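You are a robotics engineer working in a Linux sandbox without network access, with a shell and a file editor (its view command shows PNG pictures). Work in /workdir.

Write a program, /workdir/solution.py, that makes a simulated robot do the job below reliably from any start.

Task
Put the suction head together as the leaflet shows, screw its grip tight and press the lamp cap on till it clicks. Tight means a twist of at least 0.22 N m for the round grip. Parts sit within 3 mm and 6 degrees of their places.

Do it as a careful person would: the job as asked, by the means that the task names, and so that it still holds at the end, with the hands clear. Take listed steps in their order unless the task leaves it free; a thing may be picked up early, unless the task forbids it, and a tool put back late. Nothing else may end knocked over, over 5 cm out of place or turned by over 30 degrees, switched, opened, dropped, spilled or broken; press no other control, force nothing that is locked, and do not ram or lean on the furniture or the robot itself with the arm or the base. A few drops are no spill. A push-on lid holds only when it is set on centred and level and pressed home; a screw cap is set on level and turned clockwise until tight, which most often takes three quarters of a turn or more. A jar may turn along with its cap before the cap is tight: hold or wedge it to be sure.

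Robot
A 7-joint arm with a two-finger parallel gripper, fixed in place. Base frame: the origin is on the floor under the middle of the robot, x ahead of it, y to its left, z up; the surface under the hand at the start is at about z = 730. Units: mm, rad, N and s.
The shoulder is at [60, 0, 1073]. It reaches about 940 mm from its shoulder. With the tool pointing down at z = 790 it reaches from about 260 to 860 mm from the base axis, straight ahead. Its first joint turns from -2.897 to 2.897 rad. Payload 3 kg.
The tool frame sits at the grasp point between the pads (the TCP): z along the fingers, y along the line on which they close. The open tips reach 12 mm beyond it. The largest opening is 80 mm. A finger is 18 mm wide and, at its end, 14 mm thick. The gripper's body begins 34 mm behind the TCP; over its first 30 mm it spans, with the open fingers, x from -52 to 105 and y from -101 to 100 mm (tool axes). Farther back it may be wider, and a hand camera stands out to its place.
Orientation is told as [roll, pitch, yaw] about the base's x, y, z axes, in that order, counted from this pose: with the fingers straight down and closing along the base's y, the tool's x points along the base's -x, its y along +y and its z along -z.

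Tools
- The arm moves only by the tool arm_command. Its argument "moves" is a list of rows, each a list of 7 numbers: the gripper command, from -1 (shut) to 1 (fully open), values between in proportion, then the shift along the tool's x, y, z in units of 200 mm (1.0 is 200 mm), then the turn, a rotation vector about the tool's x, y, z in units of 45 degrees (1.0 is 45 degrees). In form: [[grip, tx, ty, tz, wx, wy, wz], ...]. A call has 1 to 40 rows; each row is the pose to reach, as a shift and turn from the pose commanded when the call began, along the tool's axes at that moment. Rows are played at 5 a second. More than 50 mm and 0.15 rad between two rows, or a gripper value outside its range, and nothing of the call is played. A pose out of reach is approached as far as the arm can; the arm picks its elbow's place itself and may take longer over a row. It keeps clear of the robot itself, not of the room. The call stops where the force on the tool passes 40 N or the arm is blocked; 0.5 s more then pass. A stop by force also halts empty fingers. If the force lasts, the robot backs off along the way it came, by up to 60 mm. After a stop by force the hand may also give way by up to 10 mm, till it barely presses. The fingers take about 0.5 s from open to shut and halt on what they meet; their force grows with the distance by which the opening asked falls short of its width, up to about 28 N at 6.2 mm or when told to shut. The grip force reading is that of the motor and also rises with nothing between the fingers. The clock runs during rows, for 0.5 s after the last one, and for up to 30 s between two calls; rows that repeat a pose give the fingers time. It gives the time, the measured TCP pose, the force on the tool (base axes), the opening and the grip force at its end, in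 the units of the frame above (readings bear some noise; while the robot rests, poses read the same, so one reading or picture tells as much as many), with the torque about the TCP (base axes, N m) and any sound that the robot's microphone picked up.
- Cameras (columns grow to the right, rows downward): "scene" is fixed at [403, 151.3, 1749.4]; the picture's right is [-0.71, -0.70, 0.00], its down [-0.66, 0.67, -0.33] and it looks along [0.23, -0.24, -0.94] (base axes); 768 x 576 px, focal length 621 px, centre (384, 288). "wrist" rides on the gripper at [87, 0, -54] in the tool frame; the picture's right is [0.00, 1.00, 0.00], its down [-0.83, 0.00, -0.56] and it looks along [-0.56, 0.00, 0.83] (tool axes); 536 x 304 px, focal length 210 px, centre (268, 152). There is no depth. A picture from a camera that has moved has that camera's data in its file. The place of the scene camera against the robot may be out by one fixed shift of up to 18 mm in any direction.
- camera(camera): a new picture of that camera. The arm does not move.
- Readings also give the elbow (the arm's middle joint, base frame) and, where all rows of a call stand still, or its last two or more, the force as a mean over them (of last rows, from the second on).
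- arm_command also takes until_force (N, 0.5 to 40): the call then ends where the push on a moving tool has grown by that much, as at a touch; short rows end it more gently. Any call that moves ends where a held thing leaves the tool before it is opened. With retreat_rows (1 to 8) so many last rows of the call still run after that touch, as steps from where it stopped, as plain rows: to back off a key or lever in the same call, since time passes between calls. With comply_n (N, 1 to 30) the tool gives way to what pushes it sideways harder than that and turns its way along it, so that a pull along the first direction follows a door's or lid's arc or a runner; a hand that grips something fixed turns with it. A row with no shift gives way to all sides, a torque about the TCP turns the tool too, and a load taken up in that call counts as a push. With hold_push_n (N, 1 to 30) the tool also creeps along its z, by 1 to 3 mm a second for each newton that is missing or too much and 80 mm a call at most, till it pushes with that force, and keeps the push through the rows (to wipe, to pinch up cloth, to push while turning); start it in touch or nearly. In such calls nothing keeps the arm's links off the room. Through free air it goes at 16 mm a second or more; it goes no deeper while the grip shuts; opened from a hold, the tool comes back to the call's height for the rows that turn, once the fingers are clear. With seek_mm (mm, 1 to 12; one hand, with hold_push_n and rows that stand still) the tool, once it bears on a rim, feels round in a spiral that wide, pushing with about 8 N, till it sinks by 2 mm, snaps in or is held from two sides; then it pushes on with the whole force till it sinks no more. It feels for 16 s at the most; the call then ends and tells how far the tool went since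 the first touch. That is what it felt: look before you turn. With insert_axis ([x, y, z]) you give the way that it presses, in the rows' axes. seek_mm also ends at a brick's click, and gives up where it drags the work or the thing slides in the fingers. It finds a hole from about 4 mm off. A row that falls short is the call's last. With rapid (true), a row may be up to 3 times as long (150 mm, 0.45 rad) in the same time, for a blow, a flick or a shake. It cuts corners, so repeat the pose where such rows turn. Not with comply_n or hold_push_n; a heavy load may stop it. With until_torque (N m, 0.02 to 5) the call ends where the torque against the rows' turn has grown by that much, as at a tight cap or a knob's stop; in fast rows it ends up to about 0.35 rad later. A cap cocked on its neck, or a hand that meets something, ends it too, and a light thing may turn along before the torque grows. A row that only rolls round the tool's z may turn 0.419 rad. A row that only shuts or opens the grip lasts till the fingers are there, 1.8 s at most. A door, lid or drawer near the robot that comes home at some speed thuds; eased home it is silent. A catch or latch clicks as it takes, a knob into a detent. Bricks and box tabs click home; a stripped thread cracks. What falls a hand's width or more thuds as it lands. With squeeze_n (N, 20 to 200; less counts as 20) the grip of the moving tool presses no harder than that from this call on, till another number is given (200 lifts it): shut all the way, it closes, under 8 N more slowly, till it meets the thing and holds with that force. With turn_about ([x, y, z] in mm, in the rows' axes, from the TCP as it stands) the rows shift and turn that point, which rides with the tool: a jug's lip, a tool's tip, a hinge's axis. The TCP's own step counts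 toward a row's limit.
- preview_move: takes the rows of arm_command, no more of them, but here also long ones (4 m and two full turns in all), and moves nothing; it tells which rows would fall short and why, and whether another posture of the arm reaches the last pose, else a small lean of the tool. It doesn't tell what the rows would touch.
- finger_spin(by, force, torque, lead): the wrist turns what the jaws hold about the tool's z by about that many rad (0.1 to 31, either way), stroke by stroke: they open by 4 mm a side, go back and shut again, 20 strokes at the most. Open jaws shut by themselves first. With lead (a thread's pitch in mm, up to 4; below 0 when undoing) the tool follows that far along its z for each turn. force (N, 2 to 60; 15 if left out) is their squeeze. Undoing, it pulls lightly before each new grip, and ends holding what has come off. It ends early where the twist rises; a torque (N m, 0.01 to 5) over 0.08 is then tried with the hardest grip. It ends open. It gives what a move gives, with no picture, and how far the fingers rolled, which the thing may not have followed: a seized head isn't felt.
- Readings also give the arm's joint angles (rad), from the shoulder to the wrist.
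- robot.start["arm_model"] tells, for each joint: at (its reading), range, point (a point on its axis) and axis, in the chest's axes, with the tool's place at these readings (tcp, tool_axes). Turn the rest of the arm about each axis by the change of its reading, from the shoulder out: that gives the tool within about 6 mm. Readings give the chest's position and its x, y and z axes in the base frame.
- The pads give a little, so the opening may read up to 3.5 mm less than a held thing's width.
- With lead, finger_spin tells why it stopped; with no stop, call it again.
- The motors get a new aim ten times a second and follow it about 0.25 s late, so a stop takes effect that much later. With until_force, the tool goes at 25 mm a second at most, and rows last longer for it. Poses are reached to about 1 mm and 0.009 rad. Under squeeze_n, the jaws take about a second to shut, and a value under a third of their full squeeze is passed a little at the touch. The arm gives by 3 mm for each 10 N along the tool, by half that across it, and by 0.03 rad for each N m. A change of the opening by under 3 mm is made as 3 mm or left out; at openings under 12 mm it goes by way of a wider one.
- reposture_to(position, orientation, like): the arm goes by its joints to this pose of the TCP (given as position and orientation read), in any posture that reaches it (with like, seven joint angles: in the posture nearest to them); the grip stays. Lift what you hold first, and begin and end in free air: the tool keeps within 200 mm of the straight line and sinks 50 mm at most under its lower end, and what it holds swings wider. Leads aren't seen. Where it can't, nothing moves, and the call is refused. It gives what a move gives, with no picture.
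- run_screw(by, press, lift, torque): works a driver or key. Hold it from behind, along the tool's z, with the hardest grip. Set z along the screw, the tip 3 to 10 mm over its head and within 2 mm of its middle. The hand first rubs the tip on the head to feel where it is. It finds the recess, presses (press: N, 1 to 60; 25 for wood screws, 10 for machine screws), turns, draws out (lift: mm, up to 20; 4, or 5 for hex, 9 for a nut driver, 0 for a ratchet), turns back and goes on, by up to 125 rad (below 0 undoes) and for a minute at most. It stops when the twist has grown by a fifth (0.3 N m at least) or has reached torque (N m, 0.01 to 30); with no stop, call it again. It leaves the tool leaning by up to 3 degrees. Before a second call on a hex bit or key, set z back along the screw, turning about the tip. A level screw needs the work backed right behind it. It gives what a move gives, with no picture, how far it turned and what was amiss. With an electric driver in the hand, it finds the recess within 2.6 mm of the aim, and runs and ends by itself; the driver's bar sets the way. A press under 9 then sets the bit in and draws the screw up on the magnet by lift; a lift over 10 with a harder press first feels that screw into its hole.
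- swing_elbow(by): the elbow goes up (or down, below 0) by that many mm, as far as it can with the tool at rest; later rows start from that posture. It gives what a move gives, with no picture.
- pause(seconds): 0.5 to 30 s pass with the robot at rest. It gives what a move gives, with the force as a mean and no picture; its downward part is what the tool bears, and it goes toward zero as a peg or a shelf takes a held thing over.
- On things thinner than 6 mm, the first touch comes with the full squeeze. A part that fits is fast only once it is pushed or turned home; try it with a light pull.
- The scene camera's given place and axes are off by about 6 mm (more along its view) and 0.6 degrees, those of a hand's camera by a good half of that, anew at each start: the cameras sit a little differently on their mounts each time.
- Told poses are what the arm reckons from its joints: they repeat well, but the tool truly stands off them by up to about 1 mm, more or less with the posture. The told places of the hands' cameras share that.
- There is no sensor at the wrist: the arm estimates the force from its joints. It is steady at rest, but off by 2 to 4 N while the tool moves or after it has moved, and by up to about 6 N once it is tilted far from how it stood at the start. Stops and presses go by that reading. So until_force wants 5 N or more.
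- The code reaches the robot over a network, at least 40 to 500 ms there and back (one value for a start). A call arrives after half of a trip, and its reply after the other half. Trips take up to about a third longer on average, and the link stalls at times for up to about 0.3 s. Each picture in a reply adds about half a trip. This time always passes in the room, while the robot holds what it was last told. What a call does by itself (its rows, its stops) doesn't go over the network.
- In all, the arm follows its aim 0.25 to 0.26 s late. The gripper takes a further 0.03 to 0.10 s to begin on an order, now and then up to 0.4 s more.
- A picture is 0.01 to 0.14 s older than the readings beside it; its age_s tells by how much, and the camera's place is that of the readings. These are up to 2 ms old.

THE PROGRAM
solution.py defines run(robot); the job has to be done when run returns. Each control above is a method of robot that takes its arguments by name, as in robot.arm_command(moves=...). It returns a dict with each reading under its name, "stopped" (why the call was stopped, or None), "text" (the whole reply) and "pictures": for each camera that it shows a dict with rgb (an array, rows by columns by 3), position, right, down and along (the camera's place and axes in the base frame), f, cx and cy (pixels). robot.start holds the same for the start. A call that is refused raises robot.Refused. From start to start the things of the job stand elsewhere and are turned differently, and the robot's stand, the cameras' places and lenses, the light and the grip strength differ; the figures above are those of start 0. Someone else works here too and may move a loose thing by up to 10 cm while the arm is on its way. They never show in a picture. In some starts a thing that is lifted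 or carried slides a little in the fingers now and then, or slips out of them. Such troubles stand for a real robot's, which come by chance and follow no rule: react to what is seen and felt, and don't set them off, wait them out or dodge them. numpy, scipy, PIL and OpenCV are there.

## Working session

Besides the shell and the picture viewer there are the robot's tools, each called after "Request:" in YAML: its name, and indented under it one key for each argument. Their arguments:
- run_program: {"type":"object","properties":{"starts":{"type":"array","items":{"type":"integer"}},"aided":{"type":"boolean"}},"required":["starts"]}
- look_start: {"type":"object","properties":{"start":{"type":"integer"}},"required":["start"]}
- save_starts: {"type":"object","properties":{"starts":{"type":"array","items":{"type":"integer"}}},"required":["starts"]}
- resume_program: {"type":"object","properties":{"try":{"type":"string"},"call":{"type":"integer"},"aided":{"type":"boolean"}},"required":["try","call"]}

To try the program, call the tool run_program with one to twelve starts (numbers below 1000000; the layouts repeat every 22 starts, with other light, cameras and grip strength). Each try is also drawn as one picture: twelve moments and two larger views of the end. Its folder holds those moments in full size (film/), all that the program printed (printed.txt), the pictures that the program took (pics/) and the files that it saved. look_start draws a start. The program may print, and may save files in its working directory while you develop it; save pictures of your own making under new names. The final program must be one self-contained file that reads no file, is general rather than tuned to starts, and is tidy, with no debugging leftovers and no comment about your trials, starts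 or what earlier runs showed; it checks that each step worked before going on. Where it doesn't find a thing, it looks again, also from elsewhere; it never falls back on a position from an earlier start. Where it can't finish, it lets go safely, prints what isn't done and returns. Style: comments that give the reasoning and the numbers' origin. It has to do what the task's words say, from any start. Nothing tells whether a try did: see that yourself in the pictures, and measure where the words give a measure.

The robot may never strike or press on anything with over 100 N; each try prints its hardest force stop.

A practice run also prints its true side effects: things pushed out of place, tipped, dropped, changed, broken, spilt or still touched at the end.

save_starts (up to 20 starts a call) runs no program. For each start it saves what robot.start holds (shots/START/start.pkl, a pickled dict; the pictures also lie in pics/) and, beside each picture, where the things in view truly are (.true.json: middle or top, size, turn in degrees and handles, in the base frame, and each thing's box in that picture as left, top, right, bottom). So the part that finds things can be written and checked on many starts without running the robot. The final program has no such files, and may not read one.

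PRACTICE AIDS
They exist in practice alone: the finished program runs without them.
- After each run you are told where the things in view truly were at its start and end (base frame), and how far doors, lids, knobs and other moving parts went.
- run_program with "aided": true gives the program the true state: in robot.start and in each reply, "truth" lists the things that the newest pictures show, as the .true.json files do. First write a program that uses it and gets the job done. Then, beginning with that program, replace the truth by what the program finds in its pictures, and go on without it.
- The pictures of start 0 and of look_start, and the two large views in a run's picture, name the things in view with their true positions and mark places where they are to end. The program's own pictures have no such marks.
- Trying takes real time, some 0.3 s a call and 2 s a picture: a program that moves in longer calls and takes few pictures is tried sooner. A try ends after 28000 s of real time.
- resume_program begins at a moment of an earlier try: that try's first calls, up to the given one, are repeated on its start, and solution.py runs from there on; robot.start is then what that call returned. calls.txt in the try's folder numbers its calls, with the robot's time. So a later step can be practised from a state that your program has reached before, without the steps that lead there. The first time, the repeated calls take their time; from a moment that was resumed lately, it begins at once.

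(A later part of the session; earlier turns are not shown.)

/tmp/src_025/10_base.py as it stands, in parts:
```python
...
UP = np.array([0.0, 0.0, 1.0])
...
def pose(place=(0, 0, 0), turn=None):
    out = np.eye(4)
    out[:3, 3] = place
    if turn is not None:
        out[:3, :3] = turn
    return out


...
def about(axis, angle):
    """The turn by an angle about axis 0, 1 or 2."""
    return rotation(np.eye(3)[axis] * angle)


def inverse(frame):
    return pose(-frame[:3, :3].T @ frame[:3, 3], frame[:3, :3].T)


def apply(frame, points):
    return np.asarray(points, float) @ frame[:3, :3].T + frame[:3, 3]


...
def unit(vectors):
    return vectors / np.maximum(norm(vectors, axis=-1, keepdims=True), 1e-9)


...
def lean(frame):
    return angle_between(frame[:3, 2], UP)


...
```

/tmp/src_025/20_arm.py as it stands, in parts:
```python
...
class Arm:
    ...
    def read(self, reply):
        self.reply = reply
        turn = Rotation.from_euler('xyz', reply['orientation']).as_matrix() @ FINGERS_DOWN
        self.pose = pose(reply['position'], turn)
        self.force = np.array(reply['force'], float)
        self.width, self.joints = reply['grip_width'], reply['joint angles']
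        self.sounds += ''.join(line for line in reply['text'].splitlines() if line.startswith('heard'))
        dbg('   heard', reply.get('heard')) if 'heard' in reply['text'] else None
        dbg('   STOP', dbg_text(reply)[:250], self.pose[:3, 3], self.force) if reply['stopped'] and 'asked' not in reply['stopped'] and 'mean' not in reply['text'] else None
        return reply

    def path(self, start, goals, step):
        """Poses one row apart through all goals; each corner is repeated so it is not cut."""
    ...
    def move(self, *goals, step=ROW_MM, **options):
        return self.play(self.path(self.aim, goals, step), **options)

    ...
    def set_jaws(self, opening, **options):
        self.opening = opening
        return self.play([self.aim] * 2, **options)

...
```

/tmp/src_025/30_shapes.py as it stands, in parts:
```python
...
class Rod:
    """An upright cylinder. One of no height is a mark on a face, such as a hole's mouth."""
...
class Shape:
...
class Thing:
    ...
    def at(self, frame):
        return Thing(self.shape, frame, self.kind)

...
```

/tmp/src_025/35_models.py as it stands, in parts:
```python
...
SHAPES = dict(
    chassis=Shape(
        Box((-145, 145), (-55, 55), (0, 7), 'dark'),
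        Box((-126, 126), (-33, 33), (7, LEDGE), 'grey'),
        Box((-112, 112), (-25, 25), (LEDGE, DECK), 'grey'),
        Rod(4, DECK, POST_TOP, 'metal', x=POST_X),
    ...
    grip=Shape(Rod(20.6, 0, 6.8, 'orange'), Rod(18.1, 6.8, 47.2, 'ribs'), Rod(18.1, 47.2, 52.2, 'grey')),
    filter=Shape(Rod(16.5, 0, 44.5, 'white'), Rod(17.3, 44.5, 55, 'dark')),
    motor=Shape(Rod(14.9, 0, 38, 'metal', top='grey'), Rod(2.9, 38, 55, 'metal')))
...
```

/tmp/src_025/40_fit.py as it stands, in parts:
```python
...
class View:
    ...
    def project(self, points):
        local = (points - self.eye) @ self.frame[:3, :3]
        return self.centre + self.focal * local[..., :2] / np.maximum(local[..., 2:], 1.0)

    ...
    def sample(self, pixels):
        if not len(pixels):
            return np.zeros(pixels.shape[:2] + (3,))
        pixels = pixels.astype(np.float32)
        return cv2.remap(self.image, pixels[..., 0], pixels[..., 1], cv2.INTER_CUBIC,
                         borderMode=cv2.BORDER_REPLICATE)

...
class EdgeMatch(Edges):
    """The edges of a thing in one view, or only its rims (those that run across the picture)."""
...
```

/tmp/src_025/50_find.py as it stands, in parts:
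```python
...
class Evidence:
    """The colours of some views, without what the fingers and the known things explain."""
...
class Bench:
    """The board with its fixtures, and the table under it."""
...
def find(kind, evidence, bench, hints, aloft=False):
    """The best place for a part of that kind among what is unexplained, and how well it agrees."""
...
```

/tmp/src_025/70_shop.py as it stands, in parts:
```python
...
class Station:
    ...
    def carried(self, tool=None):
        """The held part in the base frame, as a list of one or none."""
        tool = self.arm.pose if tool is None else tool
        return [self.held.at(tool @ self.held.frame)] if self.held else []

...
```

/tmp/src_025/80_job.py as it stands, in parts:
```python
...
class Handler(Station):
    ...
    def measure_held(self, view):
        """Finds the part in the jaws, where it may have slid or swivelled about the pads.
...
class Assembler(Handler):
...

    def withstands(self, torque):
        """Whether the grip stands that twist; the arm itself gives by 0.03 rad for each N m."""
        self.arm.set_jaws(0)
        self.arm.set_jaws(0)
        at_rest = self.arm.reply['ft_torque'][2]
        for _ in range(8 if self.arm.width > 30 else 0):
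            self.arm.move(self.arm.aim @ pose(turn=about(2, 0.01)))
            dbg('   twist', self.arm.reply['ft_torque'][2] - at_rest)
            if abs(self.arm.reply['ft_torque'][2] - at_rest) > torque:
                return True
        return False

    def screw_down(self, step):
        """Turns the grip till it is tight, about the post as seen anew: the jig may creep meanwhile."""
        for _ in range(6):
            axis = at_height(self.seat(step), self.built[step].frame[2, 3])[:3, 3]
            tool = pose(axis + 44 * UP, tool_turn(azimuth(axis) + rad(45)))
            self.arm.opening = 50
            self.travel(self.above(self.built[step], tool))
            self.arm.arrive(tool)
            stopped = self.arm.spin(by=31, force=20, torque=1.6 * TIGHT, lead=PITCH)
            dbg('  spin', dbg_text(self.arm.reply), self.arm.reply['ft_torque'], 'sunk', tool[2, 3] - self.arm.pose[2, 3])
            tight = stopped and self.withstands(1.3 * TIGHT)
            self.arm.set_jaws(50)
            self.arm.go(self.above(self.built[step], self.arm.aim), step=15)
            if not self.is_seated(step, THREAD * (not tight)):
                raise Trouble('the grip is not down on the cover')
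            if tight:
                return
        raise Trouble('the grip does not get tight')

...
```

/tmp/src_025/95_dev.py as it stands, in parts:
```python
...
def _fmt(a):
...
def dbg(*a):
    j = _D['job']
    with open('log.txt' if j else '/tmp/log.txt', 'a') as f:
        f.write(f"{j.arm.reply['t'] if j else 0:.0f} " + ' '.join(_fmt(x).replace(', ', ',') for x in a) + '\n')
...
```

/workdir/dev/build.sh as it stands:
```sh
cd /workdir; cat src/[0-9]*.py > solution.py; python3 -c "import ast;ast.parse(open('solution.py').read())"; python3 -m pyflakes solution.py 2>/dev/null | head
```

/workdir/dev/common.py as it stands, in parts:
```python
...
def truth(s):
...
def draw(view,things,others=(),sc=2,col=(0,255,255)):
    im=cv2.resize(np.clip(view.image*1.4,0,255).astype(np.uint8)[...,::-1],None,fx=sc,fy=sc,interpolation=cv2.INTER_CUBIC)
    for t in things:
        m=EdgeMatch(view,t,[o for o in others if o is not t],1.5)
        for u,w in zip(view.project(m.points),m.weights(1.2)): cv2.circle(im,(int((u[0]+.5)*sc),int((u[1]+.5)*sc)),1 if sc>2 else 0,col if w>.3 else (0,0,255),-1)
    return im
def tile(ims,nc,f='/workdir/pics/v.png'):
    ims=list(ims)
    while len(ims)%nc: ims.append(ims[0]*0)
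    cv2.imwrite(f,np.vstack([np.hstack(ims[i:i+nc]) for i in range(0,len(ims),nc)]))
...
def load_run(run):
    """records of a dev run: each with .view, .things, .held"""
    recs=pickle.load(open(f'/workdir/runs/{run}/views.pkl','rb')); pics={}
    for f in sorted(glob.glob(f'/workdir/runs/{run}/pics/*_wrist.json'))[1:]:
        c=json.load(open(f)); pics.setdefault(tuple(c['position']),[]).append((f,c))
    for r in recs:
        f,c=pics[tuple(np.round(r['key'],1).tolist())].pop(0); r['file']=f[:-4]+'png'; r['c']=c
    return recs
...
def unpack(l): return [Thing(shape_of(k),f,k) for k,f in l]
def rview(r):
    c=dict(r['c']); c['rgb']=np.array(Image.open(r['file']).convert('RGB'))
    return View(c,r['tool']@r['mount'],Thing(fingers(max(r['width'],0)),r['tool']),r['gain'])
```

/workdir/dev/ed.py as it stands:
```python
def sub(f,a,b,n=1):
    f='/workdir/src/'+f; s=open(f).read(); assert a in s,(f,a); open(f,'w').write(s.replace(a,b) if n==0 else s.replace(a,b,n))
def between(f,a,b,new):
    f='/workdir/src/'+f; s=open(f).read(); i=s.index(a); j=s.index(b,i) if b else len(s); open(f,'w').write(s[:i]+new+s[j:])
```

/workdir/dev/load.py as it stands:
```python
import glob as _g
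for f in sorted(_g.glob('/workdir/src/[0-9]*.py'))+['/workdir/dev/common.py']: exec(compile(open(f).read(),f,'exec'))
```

View /workdir/pics/v.png

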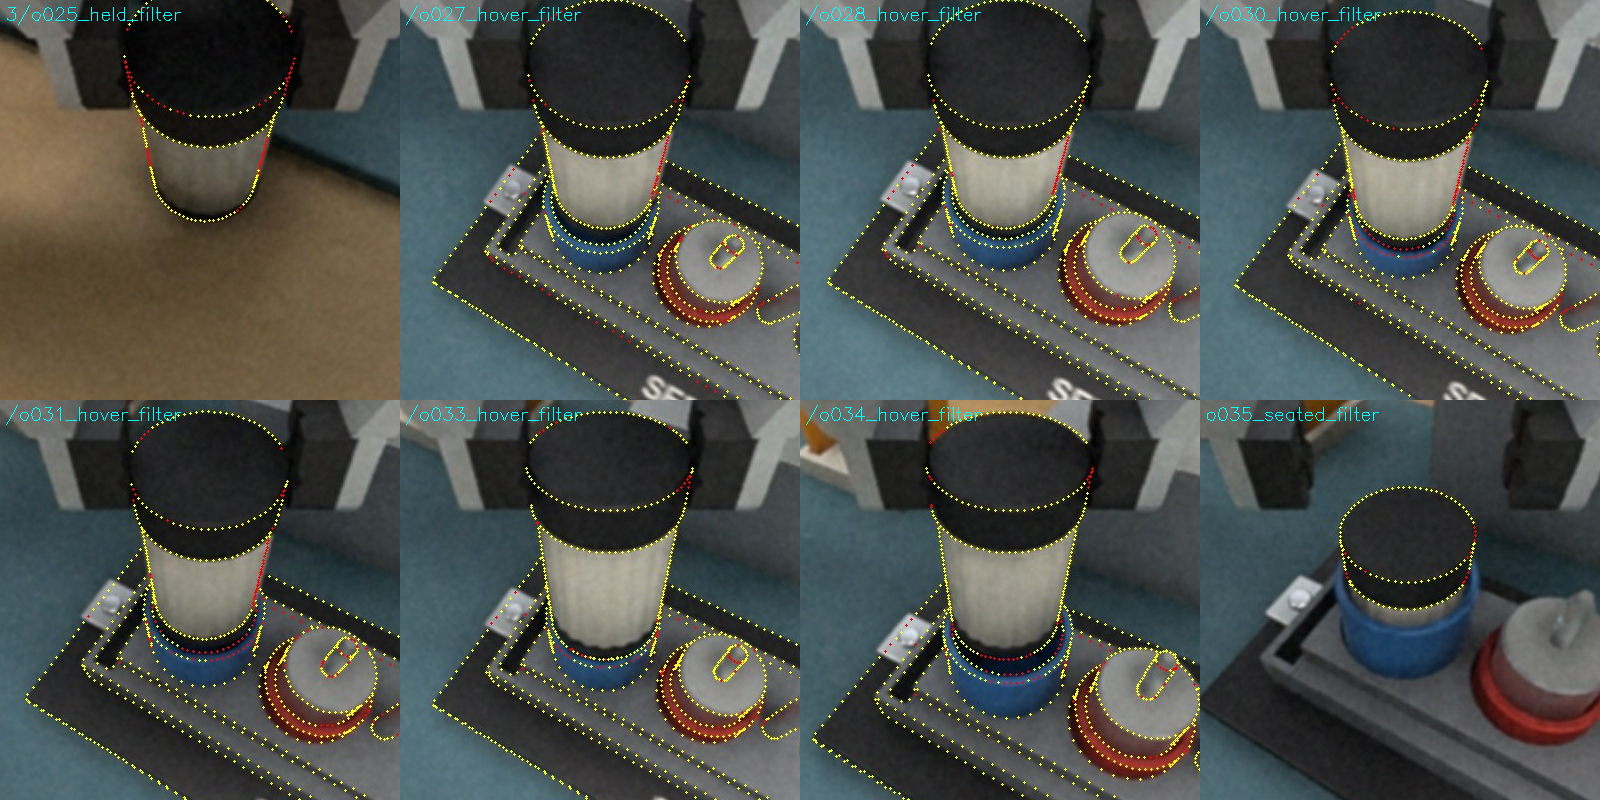

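```bash
cd /workdir; cat > /tmp/t10.py <<'E'
exec(open('/workdir/dev/load.py').read())
ims=[]
zs=np.arange(-6,14,1.0)
for run in sorted(os.path.basename(d) for d in glob.glob('/workdir/runs/025*')):
    recs=load_run(run)
    r=[r for r in recs if r['held'] and r['held'][0][0]=='filter'][1]
    f=unpack(r['held'])[0]; v=rview(r); e=apply(inverse(f.frame),v.eye); d=unit(e*[1,1,0])
    P=apply(f.frame,16.5*d+zs[:,None]*UP); c=v.sample(v.project(P)[None])[0].mean(1)
    print(run[-2:],c.round().astype(int))
    p=v.project(apply(f.frame,[0,0,8])); im=np.clip(v.image*1.5,0,255).astype(np.uint8)[...,::-1]
    im=cv2.resize(cv2.getRectSubPix(np.ascontiguousarray(im),(80,80),(float(p[0]),float(p[1]))),None,fx=3,fy=3,interpolation=cv2.INTER_CUBIC)
    for u in v.project(EdgeMatch(v,f,[],1.5).points): cv2.circle(im,tuple(((u-p+39.5+.5)*3).astype(int).tolist()),0,(0,255,255),-1)
    ims.append(im[::-1,::-1])
print('  ',zs.astype(int)); tile(ims,6)
E
python3 /tmp/t10.py
```

```text
66 [70 70 70 70 71 71 71 59 35 20 18 26 49 76 86 88 89 91 94 97]
69 [73 73 73 73 74 73 71 54 31 19 10 16 35 61 75 78 77 76 77 77]
70 [71 71 72 72 71 71 69 59 39 24 16 19 37 62 73 76 80 83 85 87]
71 [109 108 106 104 102 103 103  83  35  20  23  23  27  58  81  84  84  86  88  90]
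72 [72 72 72 72 72 73 73 64 44 25 17 20 41 70 82 83 82 83 84 85]
73 [61 61 61 63 63 61 54 40 26 18  9  9 17 36 56 64 69 70 69 68]
74 [61 60 60 59 59 60 60 55 33 16 10  5 11 39 60 67 66 66 67 68]
75 [66 65 65 65 65 64 57 45 30 17 13 15 31 54 69 73 74 72 71 71]
76 [ 77  76  76  76  77  76  73  62  45  29  21  25  43  68  84  92  95  97 100 102]
77 [79 79 80 81 81 82 80 68 41 20 16 21 41 62 68 71 76 79 79 78]
84 [69 69 70 70 70 70 70 58 28 19 19 19 43 70 77 79 82 87 89 92]
87 [ 85  85  85  85  86  81  68  50  33  26  30  41  62  82  91  93  96 100 104 107]
   [-6 -5 -4 -3 -2 -1  0  1  2  3  4  5  6  7  8  9 10 11 12 13]
```

View /workdir/pics/v.png

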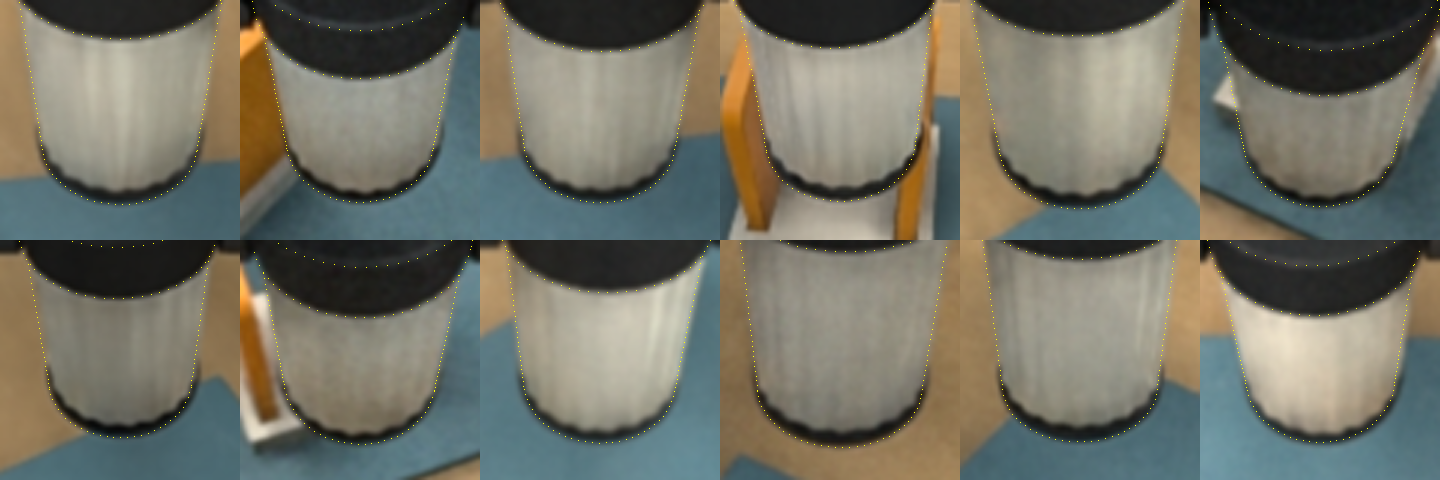

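```bash
cd /workdir; for d in runs/025* runs/023*; do echo $(basename $d | cut -c10-) $(grep -E "  spin|twist -?[0-9]" $d/log.txt | sed -E 's/.*rolled: ([0-9.]+) \| strokes: ([0-9]+)( \| stopped: [a-z ]{18})?.*,(-?[0-9.]+)\] sunk (.*)/[\1 \2\3 tz \4 sunk \5]/; s/^[0-9]+ +twist//' | sed 's/ | stopped: the twist at the w/ T/'); done
```

```text
66 [18.85 7 tz 0.1 sunk 3.72] [11.572 10 T tz -0.01 sunk -2.16] -0.32
69 [18.85 7 tz 0.16 sunk 3.96] [6.789 5 T tz 0.03 sunk 0.33] 0.28 0.26 0.26 0.16 0.31
70 [18.675 7 tz 0.06 sunk 3.87] [6.615 5 T tz 0.06 sunk 0.83] 0.18 0.53
71 [18.675 7 tz -0.09 sunk 3.57] [7.051 6 T tz 0.15 sunk 0.85] 0.31
72 [18.85 7 tz 0.33 sunk 4.20] [6.353 5 T tz 0.19 sunk 1.43] -0.12 0.38
73 [18.85 7 tz -0.08 sunk 3.13] [6.772 5 T tz -0.03 sunk 1.52] 0.49
74 [18.85 7 tz 0.03 sunk 3.06] [7.034 5 T tz -0.02 sunk 0.52] 0.27 0.50
75 [18.85 7 tz 0.16 sunk 4.36] [6.353 5 T tz 0.21 sunk 1.14] 0.23 0.04 0.29
76 [18.85 7 tz 0.08 sunk 4.22] [6.772 5 T tz 0.0 sunk 0.74] 0.25 0.39
77 [18.85 7 tz 0.04 sunk 3.77] [6.772 5 T tz -0.1 sunk 1.38] 0.24 0.61
84 [18.675 7 tz -0.02 sunk 2.66] [6.615 5 T tz 0.07 sunk 1.18] 0.23 0.48
87 [18.85 7 tz -0.05 sunk 3.20] [6.772 5 T tz -0.07 sunk 1.31] 0.02 0.46
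45 [18.85 7 tz -0.01 sunk 3.68] [7.365 7 T tz 0.01 sunk 1.27] 0.26 0.46
46 [18.85 7 tz -0.06 sunk 1.97] [6.353 5 T tz -0.12 sunk 0.75] 0.20 0.42
56
57 [18.85 7 tz 0.07 sunk 3.43] [7.645 7 T tz -0.01 sunk 1.63] 0.07 0.60
58 [18.85 7 tz -0.09 sunk 3.09] [11.502 8 tz 0.05 sunk -1.78] [0.0 2 T tz 0.12 sunk -0.15] -0.11 0.22 0.29
59 [18.85 7 tz -0.08 sunk 2.52] [6.789 5 T tz 0.0 sunk 1.45] 0.07 0.11 0.45
60 [18.85 7 tz 0.26 sunk 0.17] [6.789 5 T tz 0.01 sunk 0.29] 0.46
61 [18.675 7 tz -0.09 sunk 4.20] [6.615 5 T tz -0.23 sunk 1.80] 0.26 0.56
62 [18.675 7 tz 0.0 sunk 3.00] [6.597 5 T tz -0.04 sunk 2.08] 0.30
63 [18.85 7 tz 0.02 sunk 2.90] [6.789 5 T tz -0.15 sunk 0.97] 0.19 0.47
64 [18.85 7 tz -0.03 sunk 4.31] [6.789 5 T tz 0.05 sunk 1.20] 0.07 0.24 0.25 0.38
65
```

```bash
cd /workdir; cat > /tmp/e4.py <<'E'
exec(open('/workdir/dev/ed.py').read())
sub('35_models.py',"filter=Shape(Rod(16.5, 0, 44.5, 'white'), Rod(17.3, 44.5, 55, 'dark')),","filter=Shape(Rod(16.6, 0, 6.4, 'dark'), Rod(16.5, 6.4, 44.5, 'white'), Rod(17.3, 44.5, 55, 'dark')),")
between('80_job.py',"    def withstands(","    def screw_down(",'''    def withstands(self, torque):
        """Whether the grip stands that twist; the arm itself gives by 0.03 rad for each N m."""
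        unloaded = self.arm.torque
        for _ in range(2):                      # the second call gives the squeeze time to build up
            self.arm.set_jaws(0)
        dbg('   shut', self.arm.torque - unloaded)
        for _ in range(8 if self.arm.width > 30 else 0):
            self.arm.move(self.arm.aim @ pose(turn=about(2, 0.01)))
            dbg('   twist', self.arm.torque - unloaded)
            if self.arm.torque - unloaded > torque:
                return True
        return False

''')
sub('20_arm.py',"        self.force = np.array(reply['force'], float)\n","        self.force, self.torque = np.array(reply['force'], float), reply['ft_torque'][2]\n")
E
python3 /tmp/e4.py; cat > /tmp/t11.py <<'E'
import sys
exec(open('/workdir/dev/load.py').read())
old=Shape(Rod(16.5, 0, 44.5, 'white'), Rod(17.3, 44.5, 55, 'dark')); new=SHAPES['filter']
for run in sorted(os.path.basename(d) for d in glob.glob('/workdir/runs/025*'))[int(sys.argv[1])::2]:
    recs=load_run(run); s=int(run.split('start')[1]); T=[t for n,t in truth(s) if n=='filter'][0]['centre']
    views=[]
    for i in [0,1,2,3,6,7,8,9,10,11]:
        r=dict(recs[i]); r['mount']=recs[12]['mount']; r['gain']=recs[12]['gain']; views.append(rview(r))
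    th=unpack(recs[12]['things']); bench=Bench([t for t in th if t.kind=='chassis'][0].frame)
    known=[t for t in th if t.kind not in('filter','motor')]
    i=[n for n,r in enumerate(recs) if r['held'] and r['held'][0][0]=='filter'][0]
    close=[rview(r) for r in recs[i-3:i-1]]; known2=[t for t in unpack(recs[i-1]['things']) if t.kind!='filter']
    out=[]
    for sh in (old,new):
        SHAPES['filter']=sh
        for vs,k in ((views,known),(close,known2)):
            p,a=find('filter',Evidence(vs,k),bench,[]); out.append(f"{(p.middle-T).round(1)} {np.degrees(lean(p.frame)):.0f} {a:.2f}" if p else 'none')
    print(run[-2:],' | '.join(out),flush=True)
E
sh dev/par.sh /tmp/t11.py 0 1 | sort
```

```text
66 [-0.9  0.3  0.1] 0 0.80 | [-0.3  0.3 -0.6] 0 0.86 | [-0.7  0.2 -0. ] 0 0.77 | [-0.3  0.3 -0.6] 0 0.88
69 [ 0.2 -0.5  0.1] 0 0.83 | [ 0.1 -0.4 -0. ] 0 0.85 | [ 0.3 -0.5  0.2] 0 0.83 | [ 0.1 -0.3 -0. ] 0 0.87
70 [ 0.1  0.3 -0.9] 0 0.81 | [-0.2  0.2 -0.4] 0 0.83 | [ 0.2  0.5 -1. ] 0 0.80 | [-0.2  0.3 -0.4] 0 0.84
71 [ 0.6 -0.   0.4] 0 0.86 | [0.7 0.  0.4] 0 0.83 | [ 0.7 -0.   0.4] 0 0.84 | [0.7 0.  0.4] 0 0.84
72 [ 1.6 -0.6  0.2] 0 0.82 | [ 0.8 -0.3  0.4] 0 0.85 | [ 1.8 -0.6  0.1] 0 0.80 | [ 0.9 -0.2  0.4] 0 0.85
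73 [ 0.7 -0.4  0.8] 0 0.80 | [ 0.6 -0.1  0.4] 0 0.83 | [ 0.6 -0.6  0.9] 0 0.77 | [ 0.7 -0.2  0.4] 0 0.84
74 [ 0.4 -0.6  0.1] 0 0.80 | [ 1.  -0.7  0.8] 0 0.85 | [ 0.8 -0.5 -0.2] 0 0.78 | [ 1.  -0.6  0.9] 0 0.86
75 [-0.9 -1.   0.2] 0 0.81 | [-0.3 -0.5 -0.5] 0 0.79 | [-1.1 -1.2  0.3] 0 0.74 | [-0.3 -0.5 -0.4] 0 0.81
76 [-0.7 -0.4 -0.7] 0 0.78 | [-0.1 -0.6 -1. ] 0 0.81 | [-0.6 -0.5 -0.6] 0 0.75 | [-0.1 -0.6 -0.9] 0 0.84
77 [-0.4  1.3 -0. ] 0 0.78 | [-0.5  0.9 -0.6] 0 0.85 | [-0.1  1.1  0.1] 0 0.76 | [-0.4  1.  -0.6] 0 0.86
84 [-0.1 -0.2  0.7] 0 0.85 | [ 0.3 -0.1  0.3] 0 0.86 | [ 0.2 -0.1  0.6] 0 0.83 | [ 0.3 -0.1  0.3] 0 0.88
87 [0.3 0.6 0.8] 0 0.77 | [0.5 0.1 0.2] 0 0.80 | [0.6 0.5 0.9] 0 0.72 | [0.5 0.1 0.1] 0 0.83
```

```bash
cd /workdir; cat > /tmp/t12.py <<'E'
import sys,types
exec(open('/workdir/dev/load.py').read())
dbg=lambda *a: print(' '.join(_fmt(x) for x in a))
recs=load_run('025_start73'); rs=[r for r in recs if r['held'] and r['held'][0][0]=='filter']
ims=[]
for r in rs[2:]:
    j=Handler.__new__(Handler); j.arm=types.SimpleNamespace(pose=r['tool'],width=r['width']); th=unpack(r['things']); j.things=lambda *a: th
    if r is rs[2]: held=unpack(r['held'])[0]; held=held.at(inverse(r['tool'])@held.frame)
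    j.held=held; j.landmarks=types.SimpleNamespace(persist=lambda v:False); v=rview(r); j.measure_held(v); held=j.held
    print(round(r['t']),held.frame[:3,3].round(1),np.degrees(np.arcsin(held.frame[0,2])).round(1))
    ims.append(draw(v,j.carried(),th,sc=2)[::-1,::-1][60:400,380:700])
tile(ims,6)
E
python3 /tmp/t12.py
```

```text
  held [0.16,0.07,0.01]r[-0.0,0.0,-0.0] 0.17 slid [2.69,0.0,3.78]r[-0.0,2.9,-0.0] 0.78 0.30 SLID
311 [-12.1  -0.1  57.4] 12.2
  held [0.0,-0.05,0.0]r[0.0,-0.0,0.0] 0.85 slid [-0.09,-0.0,0.06]r[0.0,-0.0,-0.0] 0.84 -0.00 
314 [-12.   -0.1  57.4] 12.2
  held [0.67,0.01,0.03]r[-0.0,0.1,-0.0] 0.36 slid [3.34,0.0,2.52]r[-0.0,4.3,-0.0] 0.77 0.19 SLID
339 [-8.7 -0.1 59.9] 7.8
  held [0.01,-0.01,-0.0]r[-0.0,0.0,-0.0] 0.78 slid [0.06,0.0,-0.03]r[0.0,0.0,-0.0] 0.78 -0.00 
345 [-8.7 -0.1 59.9] 7.8
  held [0.22,0.07,-0.01]r[-0.0,0.0,-0.0] 0.29 slid [6.26,0.0,-1.57]r[-0.0,6.4,0.0] 0.80 0.24 SLID
370 [-2.4 -0.1 58.3] 1.4
  held [0.03,-0.06,0.02]r[0.0,0.0,0.0] 0.82 slid [-0.12,-0.0,0.21]r[-0.0,0.1,-0.0] 0.83 0.01 
376 [-2.4 -0.2 58.4] 1.4
```

View /workdir/pics/v.png

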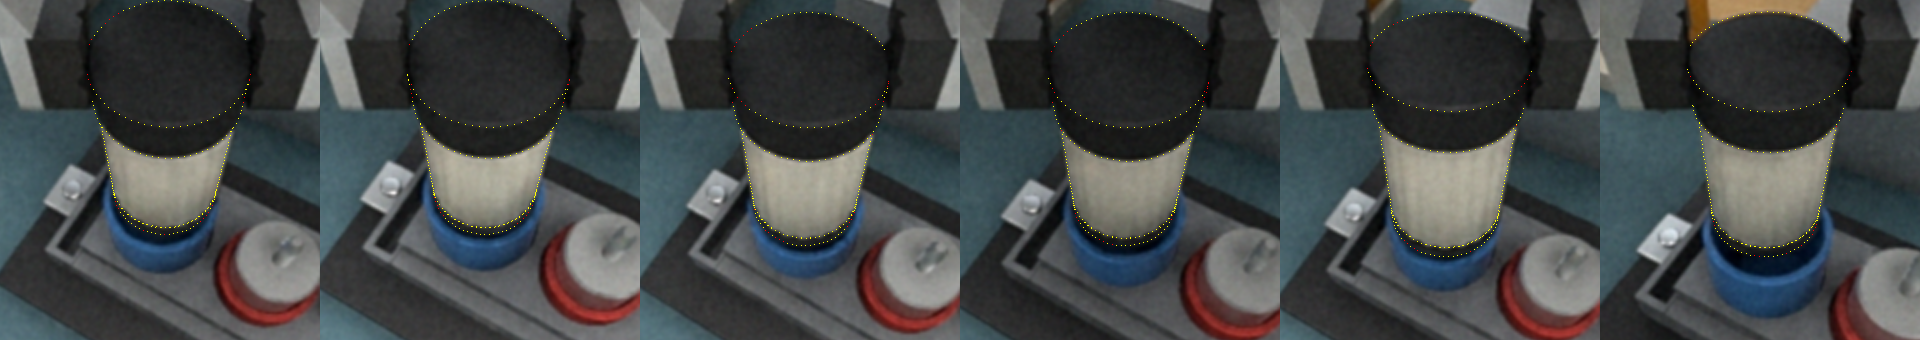

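```bash
cd /workdir; cat > dev/final.py <<'E'
# builds the final solution.py: src without 95_dev and without any dbg statement
import glob,re,ast,sys
out=[]
for f in sorted(glob.glob('/workdir/src/[0-9]*.py')):
    if '95_dev' in f: continue
    out+=[l for l in open(f) if not re.match(r'\s*dbg\w*\(',l)]
s=''.join(out); ast.parse(s); assert 'dbg' not in s
open(sys.argv[1] if len(sys.argv)>1 else '/workdir/solution.py','w').write(s)
print(len(out),'lines; longest',max(map(len,out))-1)
E
python3 dev/final.py /tmp/final.py; python3 -m pyflakes /tmp/final.py; awk 'length>115' /tmp/final.py | wc -l; sh dev/build.sh; cp -r src /tmp/src_026
```

```text
2069 lines; longest 121
11
python3.13: No module named pyflakes
```

Request:
run_program:
  starts: [67,68,78,79,80,81,82,83,85,86,93,109]

```text
start 67: the program ran to its end; ended at 1357 s after 774 calls; force stops 0; side effects: none; picture: runs/026_start67/film.png
truly, at the start (base frame, mm): dust cup middle [512.0, 264.0, 759.0], turned -64.0 degrees; filter cartridge middle [670.0, 331.0, 765.0], turned -10.0 degrees; motor mount middle [519.0, 127.0, 752.0], turned -29.0 degrees; fan motor middle [861.0, 249.0, 745.0], turned 89.0 degrees; impeller middle [597.0, 201.0, 744.0], turned -59.0 degrees; battery cell middle [414.0, -317.0, 763.0], turned -71.0 degrees; battery cell middle [548.0, -337.0, 770.0], turned -95.0 degrees; battery cell middle [527.0, -26.0, 770.0], turned 164.0 degrees; battery cell middle [625.0, -336.0, 770.0], turned 162.0 degrees; battery cell middle [526.0, -466.0, 763.0], turned 98.0 degrees; contact bar middle [531.0, -238.0, 744.0], turned -164.0 degrees; end panel middle [752.0, 270.0, 780.0], turned -90.0 degrees; end panel middle [752.0, 210.0, 780.0], turned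 -90.0 degrees; head cover middle [765.0, -20.0, 775.0], turned -90.0 degrees; round grip middle [759.0, -179.0, 764.0], turned 18.0 degrees; lamp cap middle [582.0, -320.0, 744.0], turned 140.0 degrees
truly, at the end (base frame, mm): end panel middle [640.0, -118.0, 790.0], turned -90.0 degrees; end panel middle [640.0, 118.0, 790.0], turned -90.0 degrees; head cover middle [640.0, 1.0, 799.0], turned -90.0 degrees; round grip middle [640.0, 13.0, 856.0], turned 11.0 degrees; lamp cap middle [640.0, -74.0, 837.0], turned 178.0 degrees; suction head chassis middle [640.0, 0.0, 793.0], turned -90.0 degrees; suction head kit board middle [660.0, 0.0, 742.0], turned -90.0 degrees; suction head leaflet middle [947.0, -9.0, 863.0], turned -91.0 degrees

start 68: the program ran to its end; ended at 1499 s after 1044 calls; force stops 0; side effects: none; picture: runs/026_start68/film.png
truly, at the start (base frame, mm): dust cup middle [607.0, 323.0, 759.0], turned 38.0 degrees; filter cartridge middle [817.0, 214.0, 765.0], turned -94.0 degrees; motor mount middle [523.0, 5.0, 752.0], turned -175.0 degrees; fan motor middle [682.0, 227.0, 766.0], turned -25.0 degrees; impeller middle [524.0, 210.0, 744.0], turned -5.0 degrees; battery cell middle [636.0, -234.0, 770.0], turned -172.0 degrees; battery cell middle [535.0, -181.0, 770.0], turned -45.0 degrees; battery cell middle [587.0, -403.0, 770.0], turned -180.0 degrees; battery cell middle [630.0, -384.0, 770.0], turned 134.0 degrees; battery cell middle [635.0, -455.0, 770.0], turned -2.0 degrees; contact bar middle [551.0, -274.0, 744.0], turned -45.0 degrees; end panel middle [752.0, 220.0, 780.0], turned -90.0 degrees; end panel middle [752.0, 160.0, 780.0], turned -90.0 degrees; head cover middle [795.0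, -99.0, 775.0], turned 89.0 degrees; round grip middle [714.0, -240.0, 764.0], turned -10.0 degrees; lamp cap middle [492.0, -188.0, 736.0], turned -170.0 degrees
truly, at the end (base frame, mm): end panel middle [640.0, -168.0, 790.0], turned -90.0 degrees; end panel middle [640.0, 68.0, 790.0], turned -90.0 degrees; head cover middle [640.0, -49.0, 799.0], turned -90.0 degrees; round grip middle [640.0, -37.0, 856.0], turned -5.0 degrees; lamp cap middle [640.0, -124.0, 837.0], turned -104.0 degrees; suction head chassis middle [640.0, -50.0, 793.0], turned -90.0 degrees; suction head kit board middle [660.0, -50.0, 742.0], turned -90.0 degrees; suction head leaflet middle [945.0, -125.0, 863.0], turned -90.0 degrees

start 78: the program ran to its end; ended at 1286 s after 912 calls; force stops 0; side effects: none; picture: runs/026_start78/film.png
truly, at the start (base frame, mm): dust cup middle [539.0, 302.0, 759.0], turned -28.0 degrees; filter cartridge middle [684.0, 343.0, 765.0], turned -54.0 degrees; motor mount middle [584.0, 388.0, 752.0], turned 42.0 degrees; fan motor middle [873.0, 212.0, 745.0], turned 90.0 degrees; impeller middle [521.0, 394.0, 744.0], turned 4.0 degrees; battery cell middle [558.0, -84.0, 770.0], turned -167.0 degrees; battery cell middle [617.0, -197.0, 770.0], turned -2.0 degrees; battery cell middle [514.0, -77.0, 770.0], turned -69.0 degrees; battery cell middle [562.0, -332.0, 770.0], turned 21.0 degrees; battery cell middle [660.0, -382.0, 770.0], turned -90.0 degrees; contact bar middle [529.0, -208.0, 744.0], turned 149.0 degrees; end panel middle [752.0, 270.0, 780.0], turned -90.0 degrees; end panel middle [752.0, 210.0, 780.0], turned -90.0 degrees; head cover middle [765.0, -20.0, 775.0], turned -90.0 degrees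; round grip middle [801.0, -174.0, 764.0], turned -171.0 degrees; lamp cap middle [582.0, -283.0, 744.0], turned 68.0 degrees
truly, at the end (base frame, mm): end panel middle [640.0, -118.0, 790.0], turned -89.0 degrees; end panel middle [640.0, 118.0, 790.0], turned -90.0 degrees; head cover middle [640.0, 1.0, 799.0], turned -90.0 degrees; round grip middle [640.0, 13.0, 856.0], turned 177.0 degrees; lamp cap middle [640.0, -74.0, 837.0], turned 97.0 degrees; suction head chassis middle [640.0, 0.0, 793.0], turned -90.0 degrees; suction head kit board middle [660.0, 0.0, 742.0], turned -90.0 degrees; suction head leaflet middle [941.0, -110.0, 863.0], turned -91.0 degrees

start 79: the program ran to its end; ended at 1519 s after 962 calls; force stops 0; side effects: none; picture: runs/026_start79/film.png
truly, at the start (base frame, mm): dust cup middle [519.0, 182.0, 759.0], turned -164.0 degrees; filter cartridge middle [704.0, 434.0, 765.0], turned 145.0 degrees; motor mount middle [529.0, 284.0, 752.0], turned -116.0 degrees; fan motor middle [788.0, 431.0, 766.0], turned -87.0 degrees; impeller middle [603.0, 408.0, 744.0], turned 7.0 degrees; battery cell middle [543.0, 8.0, 770.0], turned 92.0 degrees; battery cell middle [549.0, -79.0, 770.0], turned 177.0 degrees; battery cell middle [491.0, -54.0, 763.0], turned 36.0 degrees; battery cell middle [543.0, 52.0, 770.0], turned -50.0 degrees; battery cell middle [660.0, -282.0, 770.0], turned -90.0 degrees; contact bar middle [569.0, -145.0, 744.0], turned 169.0 degrees; end panel middle [752.0, 370.0, 780.0], turned -90.0 degrees; end panel middle [752.0, 310.0, 780.0], turned -90.0 degrees; head cover middle [770.0, 165.0, 775.0], turned 73.0 degrees; round grip middle [769.0, -113.0, 764.0], turned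 -168.0 degrees; lamp cap middle [635.0, -219.0, 744.0], turned 148.0 degrees
truly, at the end (base frame, mm): end panel middle [638.0, -20.0, 790.0], turned -90.0 degrees; end panel middle [638.0, 216.0, 790.0], turned -90.0 degrees; head cover middle [639.0, 98.0, 799.0], turned -90.0 degrees; round grip middle [638.0, 112.0, 856.0], turned -161.0 degrees; lamp cap middle [639.0, 23.0, 837.0], turned -176.0 degrees; suction head chassis middle [638.0, 99.0, 793.0], turned -90.0 degrees; suction head kit board middle [660.0, 100.0, 742.0], turned -90.0 degrees; suction head leaflet middle [943.0, 30.0, 863.0], turned -90.0 degrees

start 80: the program ran to its end; ended at 4364 s after 2531 calls; force stops 0; side effects: none; picture: runs/026_start80/film.png
truly, at the start (base frame, mm): dust cup middle [540.0, 183.0, 759.0], turned -16.0 degrees; filter cartridge middle [723.0, 308.0, 765.0], turned 74.0 degrees; motor mount middle [578.0, 317.0, 752.0], turned 175.0 degrees; fan motor middle [663.0, 261.0, 766.0], turned 163.0 degrees; impeller middle [534.0, 90.0, 744.0], turned -164.0 degrees; battery cell middle [467.0, -20.0, 739.0], turned 90.0 degrees; battery cell middle [467.0, -191.0, 739.0], turned -90.0 degrees; battery cell middle [534.0, -187.0, 770.0], turned 69.0 degrees; battery cell middle [506.0, -338.0, 770.0], turned 126.0 degrees; battery cell middle [660.0, -382.0, 770.0], turned -90.0 degrees; contact bar middle [581.0, -263.0, 744.0], turned 17.0 degrees; end panel middle [752.0, 270.0, 780.0], turned -90.0 degrees; end panel middle [752.0, 210.0, 780.0], turned -90.0 degrees; head cover middle [789.0, -27.0, 775.0], turned -84.0 degrees; round grip middle [726.0, -211.0, 764.0], turned -129.0 degrees; lamp cap middle [572.0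, -328.0, 744.0], turned 80.0 degrees
truly, at the end (base frame, mm): end panel middle [632.0, 81.0, 790.0], turned -89.0 degrees; end panel middle [640.0, -156.0, 790.0], turned -88.0 degrees; head cover middle [637.0, -37.0, 799.0], turned -88.0 degrees; round grip middle [635.0, -24.0, 856.0], turned -127.0 degrees; lamp cap middle [639.0, -112.0, 837.0], turned 111.0 degrees; suction head chassis middle [636.0, -37.0, 793.0], turned -88.0 degrees; suction head kit board middle [660.0, -8.0, 742.0], turned -90.0 degrees; suction head leaflet middle [943.0, -70.0, 863.0], turned -90.0 degrees

start 81: the program ran to its end; ended at 1455 s after 946 calls; force stops 0; side effects: none; picture: runs/026_start81/film.png
truly, at the start (base frame, mm): dust cup middle [486.0, 67.0, 756.0], turned 105.0 degrees; filter cartridge middle [757.0, 338.0, 765.0], turned 83.0 degrees; motor mount middle [549.0, 311.0, 752.0], turned -101.0 degrees; fan motor middle [628.0, 283.0, 766.0], turned -48.0 degrees; impeller middle [493.0, 231.0, 743.0], turned 44.0 degrees; battery cell middle [578.0, -336.0, 770.0], turned -96.0 degrees; battery cell middle [510.0, -364.0, 770.0], turned 144.0 degrees; battery cell middle [467.0, -215.0, 739.0], turned -89.0 degrees; battery cell middle [550.0, -208.0, 770.0], turned 6.0 degrees; battery cell middle [636.0, -382.0, 770.0], turned -39.0 degrees; contact bar middle [595.0, -240.0, 744.0], turned -90.0 degrees; end panel middle [752.0, 270.0, 780.0], turned -90.0 degrees; end panel middle [752.0, 210.0, 780.0], turned -90.0 degrees; head cover middle [765.0, -20.0, 775.0], turned -90.0 degrees; round grip middle [724.0, -228.0, 764.0], turned 51.0 degrees; lamp cap middle [556.0, -260.0, 744.0], turned -64.0 degrees
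truly, at the end (base frame, mm): end panel middle [639.0, -118.0, 790.0], turned -90.0 degrees; end panel middle [640.0, 118.0, 790.0], turned -90.0 degrees; head cover middle [640.0, 2.0, 799.0], turned -90.0 degrees; round grip middle [640.0, 13.0, 856.0], turned 53.0 degrees; lamp cap middle [640.0, -73.0, 837.0], turned -24.0 degrees; suction head chassis middle [640.0, 0.0, 793.0], turned -90.0 degrees; suction head kit board middle [660.0, 0.0, 742.0], turned -90.0 degrees; suction head leaflet middle [941.0, -74.0, 863.0], turned -93.0 degrees

start 82: the program ran to its end; ended at 1315 s after 843 calls; force stops 0; side effects: none; picture: runs/026_start82/film.png
truly, at the start (base frame, mm): dust cup middle [545.0, 310.0, 759.0], turned 89.0 degrees; filter cartridge middle [808.0, 394.0, 765.0], turned 45.0 degrees; motor mount middle [513.0, 372.0, 752.0], turned 27.0 degrees; fan motor middle [671.0, 263.0, 766.0], turned 67.0 degrees; impeller middle [596.0, 374.0, 744.0], turned 82.0 degrees; battery cell middle [519.0, -263.0, 770.0], turned -45.0 degrees; battery cell middle [580.0, -123.0, 770.0], turned 42.0 degrees; battery cell middle [507.0, -181.0, 770.0], turned -34.0 degrees; battery cell middle [518.0, -309.0, 770.0], turned 30.0 degrees; battery cell middle [631.0, -402.0, 739.0], turned -180.0 degrees; contact bar middle [534.0, -19.0, 744.0], turned -79.0 degrees; end panel middle [752.0, 320.0, 780.0], turned -90.0 degrees; end panel middle [752.0, 260.0, 780.0], turned -90.0 degrees; head cover middle [765.0, 30.0, 775.0], turned -90.0 degrees; round grip middle [733.0, -181.0, 764.0], turned 56.0 degrees; lamp cap middle [560.0, -247.0, 744.0], turned 7.0 degrees
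truly, at the end (base frame, mm): end panel middle [639.0, -68.0, 790.0], turned -90.0 degrees; end panel middle [640.0, 168.0, 790.0], turned -90.0 degrees; head cover middle [640.0, 51.0, 799.0], turned -90.0 degrees; round grip middle [640.0, 63.0, 856.0], turned 45.0 degrees; lamp cap middle [640.0, -24.0, 837.0], turned 32.0 degrees; suction head chassis middle [640.0, 50.0, 793.0], turned -90.0 degrees; suction head kit board middle [660.0, 50.0, 742.0], turned -90.0 degrees; suction head leaflet middle [949.0, -78.0, 863.0], turned -91.0 degrees

start 83: the program ran to its end; ended at 1218 s after 765 calls; force stops 0; side effects: none; picture: runs/026_start83/film.png
truly, at the start (base frame, mm): dust cup middle [210.0, 548.0, 756.0], turned 172.0 degrees; filter cartridge middle [426.0, 800.0, 765.0], turned -5.0 degrees; motor mount middle [209.0, 689.0, 752.0], turned -52.0 degrees; fan motor middle [345.0, 660.0, 766.0], turned -144.0 degrees; impeller middle [338.0, 481.0, 744.0], turned 93.0 degrees; battery cell middle [637.0, 183.0, 770.0], turned 161.0 degrees; battery cell middle [579.0, 214.0, 770.0], turned 128.0 degrees; battery cell middle [667.0, 112.0, 770.0], turned -124.0 degrees; battery cell middle [716.0, 179.0, 770.0], turned 149.0 degrees; battery cell middle [816.0, 69.0, 763.0], turned 97.0 degrees; contact bar middle [661.0, 251.0, 744.0], turned -45.0 degrees; end panel middle [412.0, 723.0, 780.0], turned -45.0 degrees; end panel middle [454.0, 680.0, 780.0], turned -45.0 degrees; head cover middle [626.0, 527.0, 775.0], turned -45.0 degrees; round grip middle [817.0, 397.0, 764.0], turned -127.0 degrees; lamp cap middle [507.0, 312.0, 744.0], turned 80.0 degrees
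truly, at the end (base frame, mm): end panel middle [606.0, 369.0, 790.0], turned -45.0 degrees; end panel middle [440.0, 536.0, 790.0], turned -45.0 degrees; head cover middle [522.0, 453.0, 799.0], turned -45.0 degrees; round grip middle [514.0, 462.0, 856.0], turned -84.0 degrees; lamp cap middle [575.0, 400.0, 837.0], turned 130.0 degrees; suction head chassis middle [523.0, 452.0, 793.0], turned -45.0 degrees; suction head kit board middle [537.0, 467.0, 742.0], turned -45.0 degrees; suction head leaflet middle [787.0, 617.0, 863.0], turned -45.0 degrees

start 85: the program ran to its end; ended at 1355 s after 924 calls; force stops 0; side effects: none; picture: runs/026_start85/film.png
truly, at the start (base frame, mm): dust cup middle [518.0, 229.0, 759.0], turned -132.0 degrees; filter cartridge middle [657.0, 202.0, 765.0], turned 145.0 degrees; motor mount middle [600.0, 348.0, 752.0], turned 22.0 degrees; fan motor middle [761.0, 275.0, 766.0], turned -77.0 degrees; impeller middle [559.0, 137.0, 744.0], turned -70.0 degrees; battery cell middle [565.0, -378.0, 770.0], turned -161.0 degrees; battery cell middle [467.0, -167.0, 739.0], turned 89.0 degrees; battery cell middle [536.0, -149.0, 770.0], turned -129.0 degrees; battery cell middle [558.0, -278.0, 770.0], turned 16.0 degrees; battery cell middle [745.0, -537.0, 763.0], turned -67.0 degrees; contact bar middle [519.0, -335.0, 744.0], turned -177.0 degrees; end panel middle [752.0, 220.0, 780.0], turned -90.0 degrees; end panel middle [752.0, 160.0, 780.0], turned -90.0 degrees; head cover middle [781.0, -1.0, 775.0], turned -101.0 degrees; round grip middle [797.0, -205.0, 764.0], turned 92.0 degrees; lamp cap middle [517.0, -292.0, 744.0], turned -114.0 degrees
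truly, at the end (base frame, mm): end panel middle [639.0, -167.0, 790.0], turned -90.0 degrees; end panel middle [640.0, 68.0, 790.0], turned -90.0 degrees; head cover middle [640.0, -49.0, 799.0], turned -90.0 degrees; round grip middle [640.0, -37.0, 856.0], turned 98.0 degrees; lamp cap middle [640.0, -124.0, 837.0], turned -80.0 degrees; suction head chassis middle [640.0, -50.0, 793.0], turned -90.0 degrees; suction head kit board middle [660.0, -50.0, 742.0], turned -90.0 degrees; suction head leaflet middle [943.0, -120.0, 863.0], turned -90.0 degrees

start 86: the program ran to its end; ended at 1725 s after 1059 calls; force stops 0; side effects: none; picture: runs/026_start86/film.png
truly, at the start (base frame, mm): dust cup middle [596.0, 236.0, 759.0], turned 112.0 degrees; filter cartridge middle [737.0, 366.0, 765.0], turned 144.0 degrees; motor mount middle [567.0, 383.0, 752.0], turned 153.0 degrees; fan motor middle [865.0, 371.0, 745.0], turned -93.0 degrees; impeller middle [494.0, 184.0, 743.0], turned -126.0 degrees; battery cell middle [503.0, -144.0, 770.0], turned 166.0 degrees; battery cell middle [542.0, -101.0, 770.0], turned 25.0 degrees; battery cell middle [535.0, -243.0, 770.0], turned -125.0 degrees; battery cell middle [536.0, -19.0, 770.0], turned -110.0 degrees; battery cell middle [626.0, -351.0, 770.0], turned 136.0 degrees; contact bar middle [594.0, -237.0, 744.0], turned -89.0 degrees; end panel middle [752.0, 320.0, 780.0], turned -90.0 degrees; end panel middle [752.0, 260.0, 780.0], turned -90.0 degrees; head cover middle [765.0, 30.0, 775.0], turned -90.0 degrees; round grip middle [696.0, -195.0, 764.0], turned -120.0 degrees; lamp cap middle [524.0, 15.0, 744.0], turned 11.0 degrees
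truly, at the end (base frame, mm): end panel middle [640.0, -68.0, 790.0], turned -90.0 degrees; end panel middle [639.0, 168.0, 790.0], turned -90.0 degrees; head cover middle [640.0, 50.0, 799.0], turned -90.0 degrees; round grip middle [640.0, 63.0, 856.0], turned -128.0 degrees; lamp cap middle [640.0, -25.0, 837.0], turned -135.0 degrees; suction head chassis middle [640.0, 50.0, 793.0], turned -90.0 degrees; suction head kit board middle [660.0, 50.0, 742.0], turned -90.0 degrees; suction head leaflet middle [950.0, -56.0, 863.0], turned -90.0 degrees

start 93: the program ran to its end; ended at 1152 s after 709 calls; force stops 0; side effects: none; picture: runs/026_start93/film.png
truly, at the start (base frame, mm): dust cup middle [335.0, 448.0, 759.0], turned 145.0 degrees; filter cartridge middle [358.0, 680.0, 765.0], turned 8.0 degrees; motor mount middle [223.0, 594.0, 752.0], turned -44.0 degrees; fan motor middle [297.0, 802.0, 766.0], turned 97.0 degrees; impeller middle [176.0, 726.0, 744.0], turned 82.0 degrees; battery cell middle [727.0, 235.0, 770.0], turned -61.0 degrees; battery cell middle [412.0, 376.0, 770.0], turned -165.0 degrees; battery cell middle [537.0, 330.0, 770.0], turned -134.0 degrees; battery cell middle [623.0, 316.0, 770.0], turned 135.0 degrees; battery cell middle [813.0, 157.0, 763.0], turned -49.0 degrees; contact bar middle [589.0, 257.0, 744.0], turned -33.0 degrees; end panel middle [376.0, 758.0, 780.0], turned -45.0 degrees; end panel middle [419.0, 716.0, 780.0], turned -45.0 degrees; head cover middle [590.0, 562.0, 775.0], turned -45.0 degrees; round grip middle [744.0, 437.0, 764.0], turned 118.0 degrees; lamp cap middle [661.0, 281.0, 744.0], turned 79.0 degrees
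truly, at the end (base frame, mm): end panel middle [571.0, 404.0, 790.0], turned -45.0 degrees; end panel middle [404.0, 571.0, 790.0], turned 135.0 degrees; head cover middle [489.0, 487.0, 799.0], turned -45.0 degrees; round grip middle [478.0, 497.0, 856.0], turned 109.0 degrees; lamp cap middle [542.0, 434.0, 837.0], turned 117.0 degrees; suction head chassis middle [487.0, 488.0, 793.0], turned -45.0 degrees; suction head kit board middle [502.0, 502.0, 742.0], turned -45.0 degrees; suction head leaflet middle [752.0, 643.0, 863.0], turned -45.0 degrees

start 109: the program ran to its end; ended at 1419 s after 825 calls; force stops 0; side effects: none; picture: runs/026_start109/film.png
truly, at the start (base frame, mm): dust cup middle [614.0, 288.0, 759.0], turned -134.0 degrees; filter cartridge middle [755.0, 314.0, 765.0], turned -132.0 degrees; motor mount middle [583.0, 354.0, 752.0], turned -93.0 degrees; fan motor middle [698.0, 355.0, 766.0], turned -72.0 degrees; impeller middle [520.0, 330.0, 744.0], turned -129.0 degrees; battery cell middle [528.0, -347.0, 770.0], turned -149.0 degrees; battery cell middle [553.0, -65.0, 770.0], turned -42.0 degrees; battery cell middle [459.0, 0.0, 739.0], turned -88.0 degrees; battery cell middle [588.0, -276.0, 770.0], turned 128.0 degrees; battery cell middle [666.0, -489.0, 763.0], turned 95.0 degrees; contact bar middle [526.0, -190.0, 744.0], turned 112.0 degrees; end panel middle [752.0, 270.0, 780.0], turned -90.0 degrees; end panel middle [752.0, 210.0, 780.0], turned -90.0 degrees; head cover middle [765.0, -20.0, 775.0], turned -90.0 degrees; round grip middle [745.0, -220.0, 764.0], turned -90.0 degrees; lamp cap middle [481.0, -270.0, 738.0], turned -94.0 degrees
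truly, at the end (base frame, mm): end panel middle [640.0, -118.0, 790.0], turned -90.0 degrees; end panel middle [639.0, 118.0, 790.0], turned -90.0 degrees; head cover middle [640.0, 1.0, 799.0], turned -90.0 degrees; round grip middle [640.0, 13.0, 856.0], turned -92.0 degrees; lamp cap middle [640.0, -74.0, 837.0], turned -78.0 degrees; suction head chassis middle [640.0, 0.0, 793.0], turned -90.0 degrees; suction head kit board middle [660.0, 0.0, 742.0], turned -90.0 degrees; suction head leaflet middle [940.0, -70.0, 863.0], turned -91.0 degrees
```

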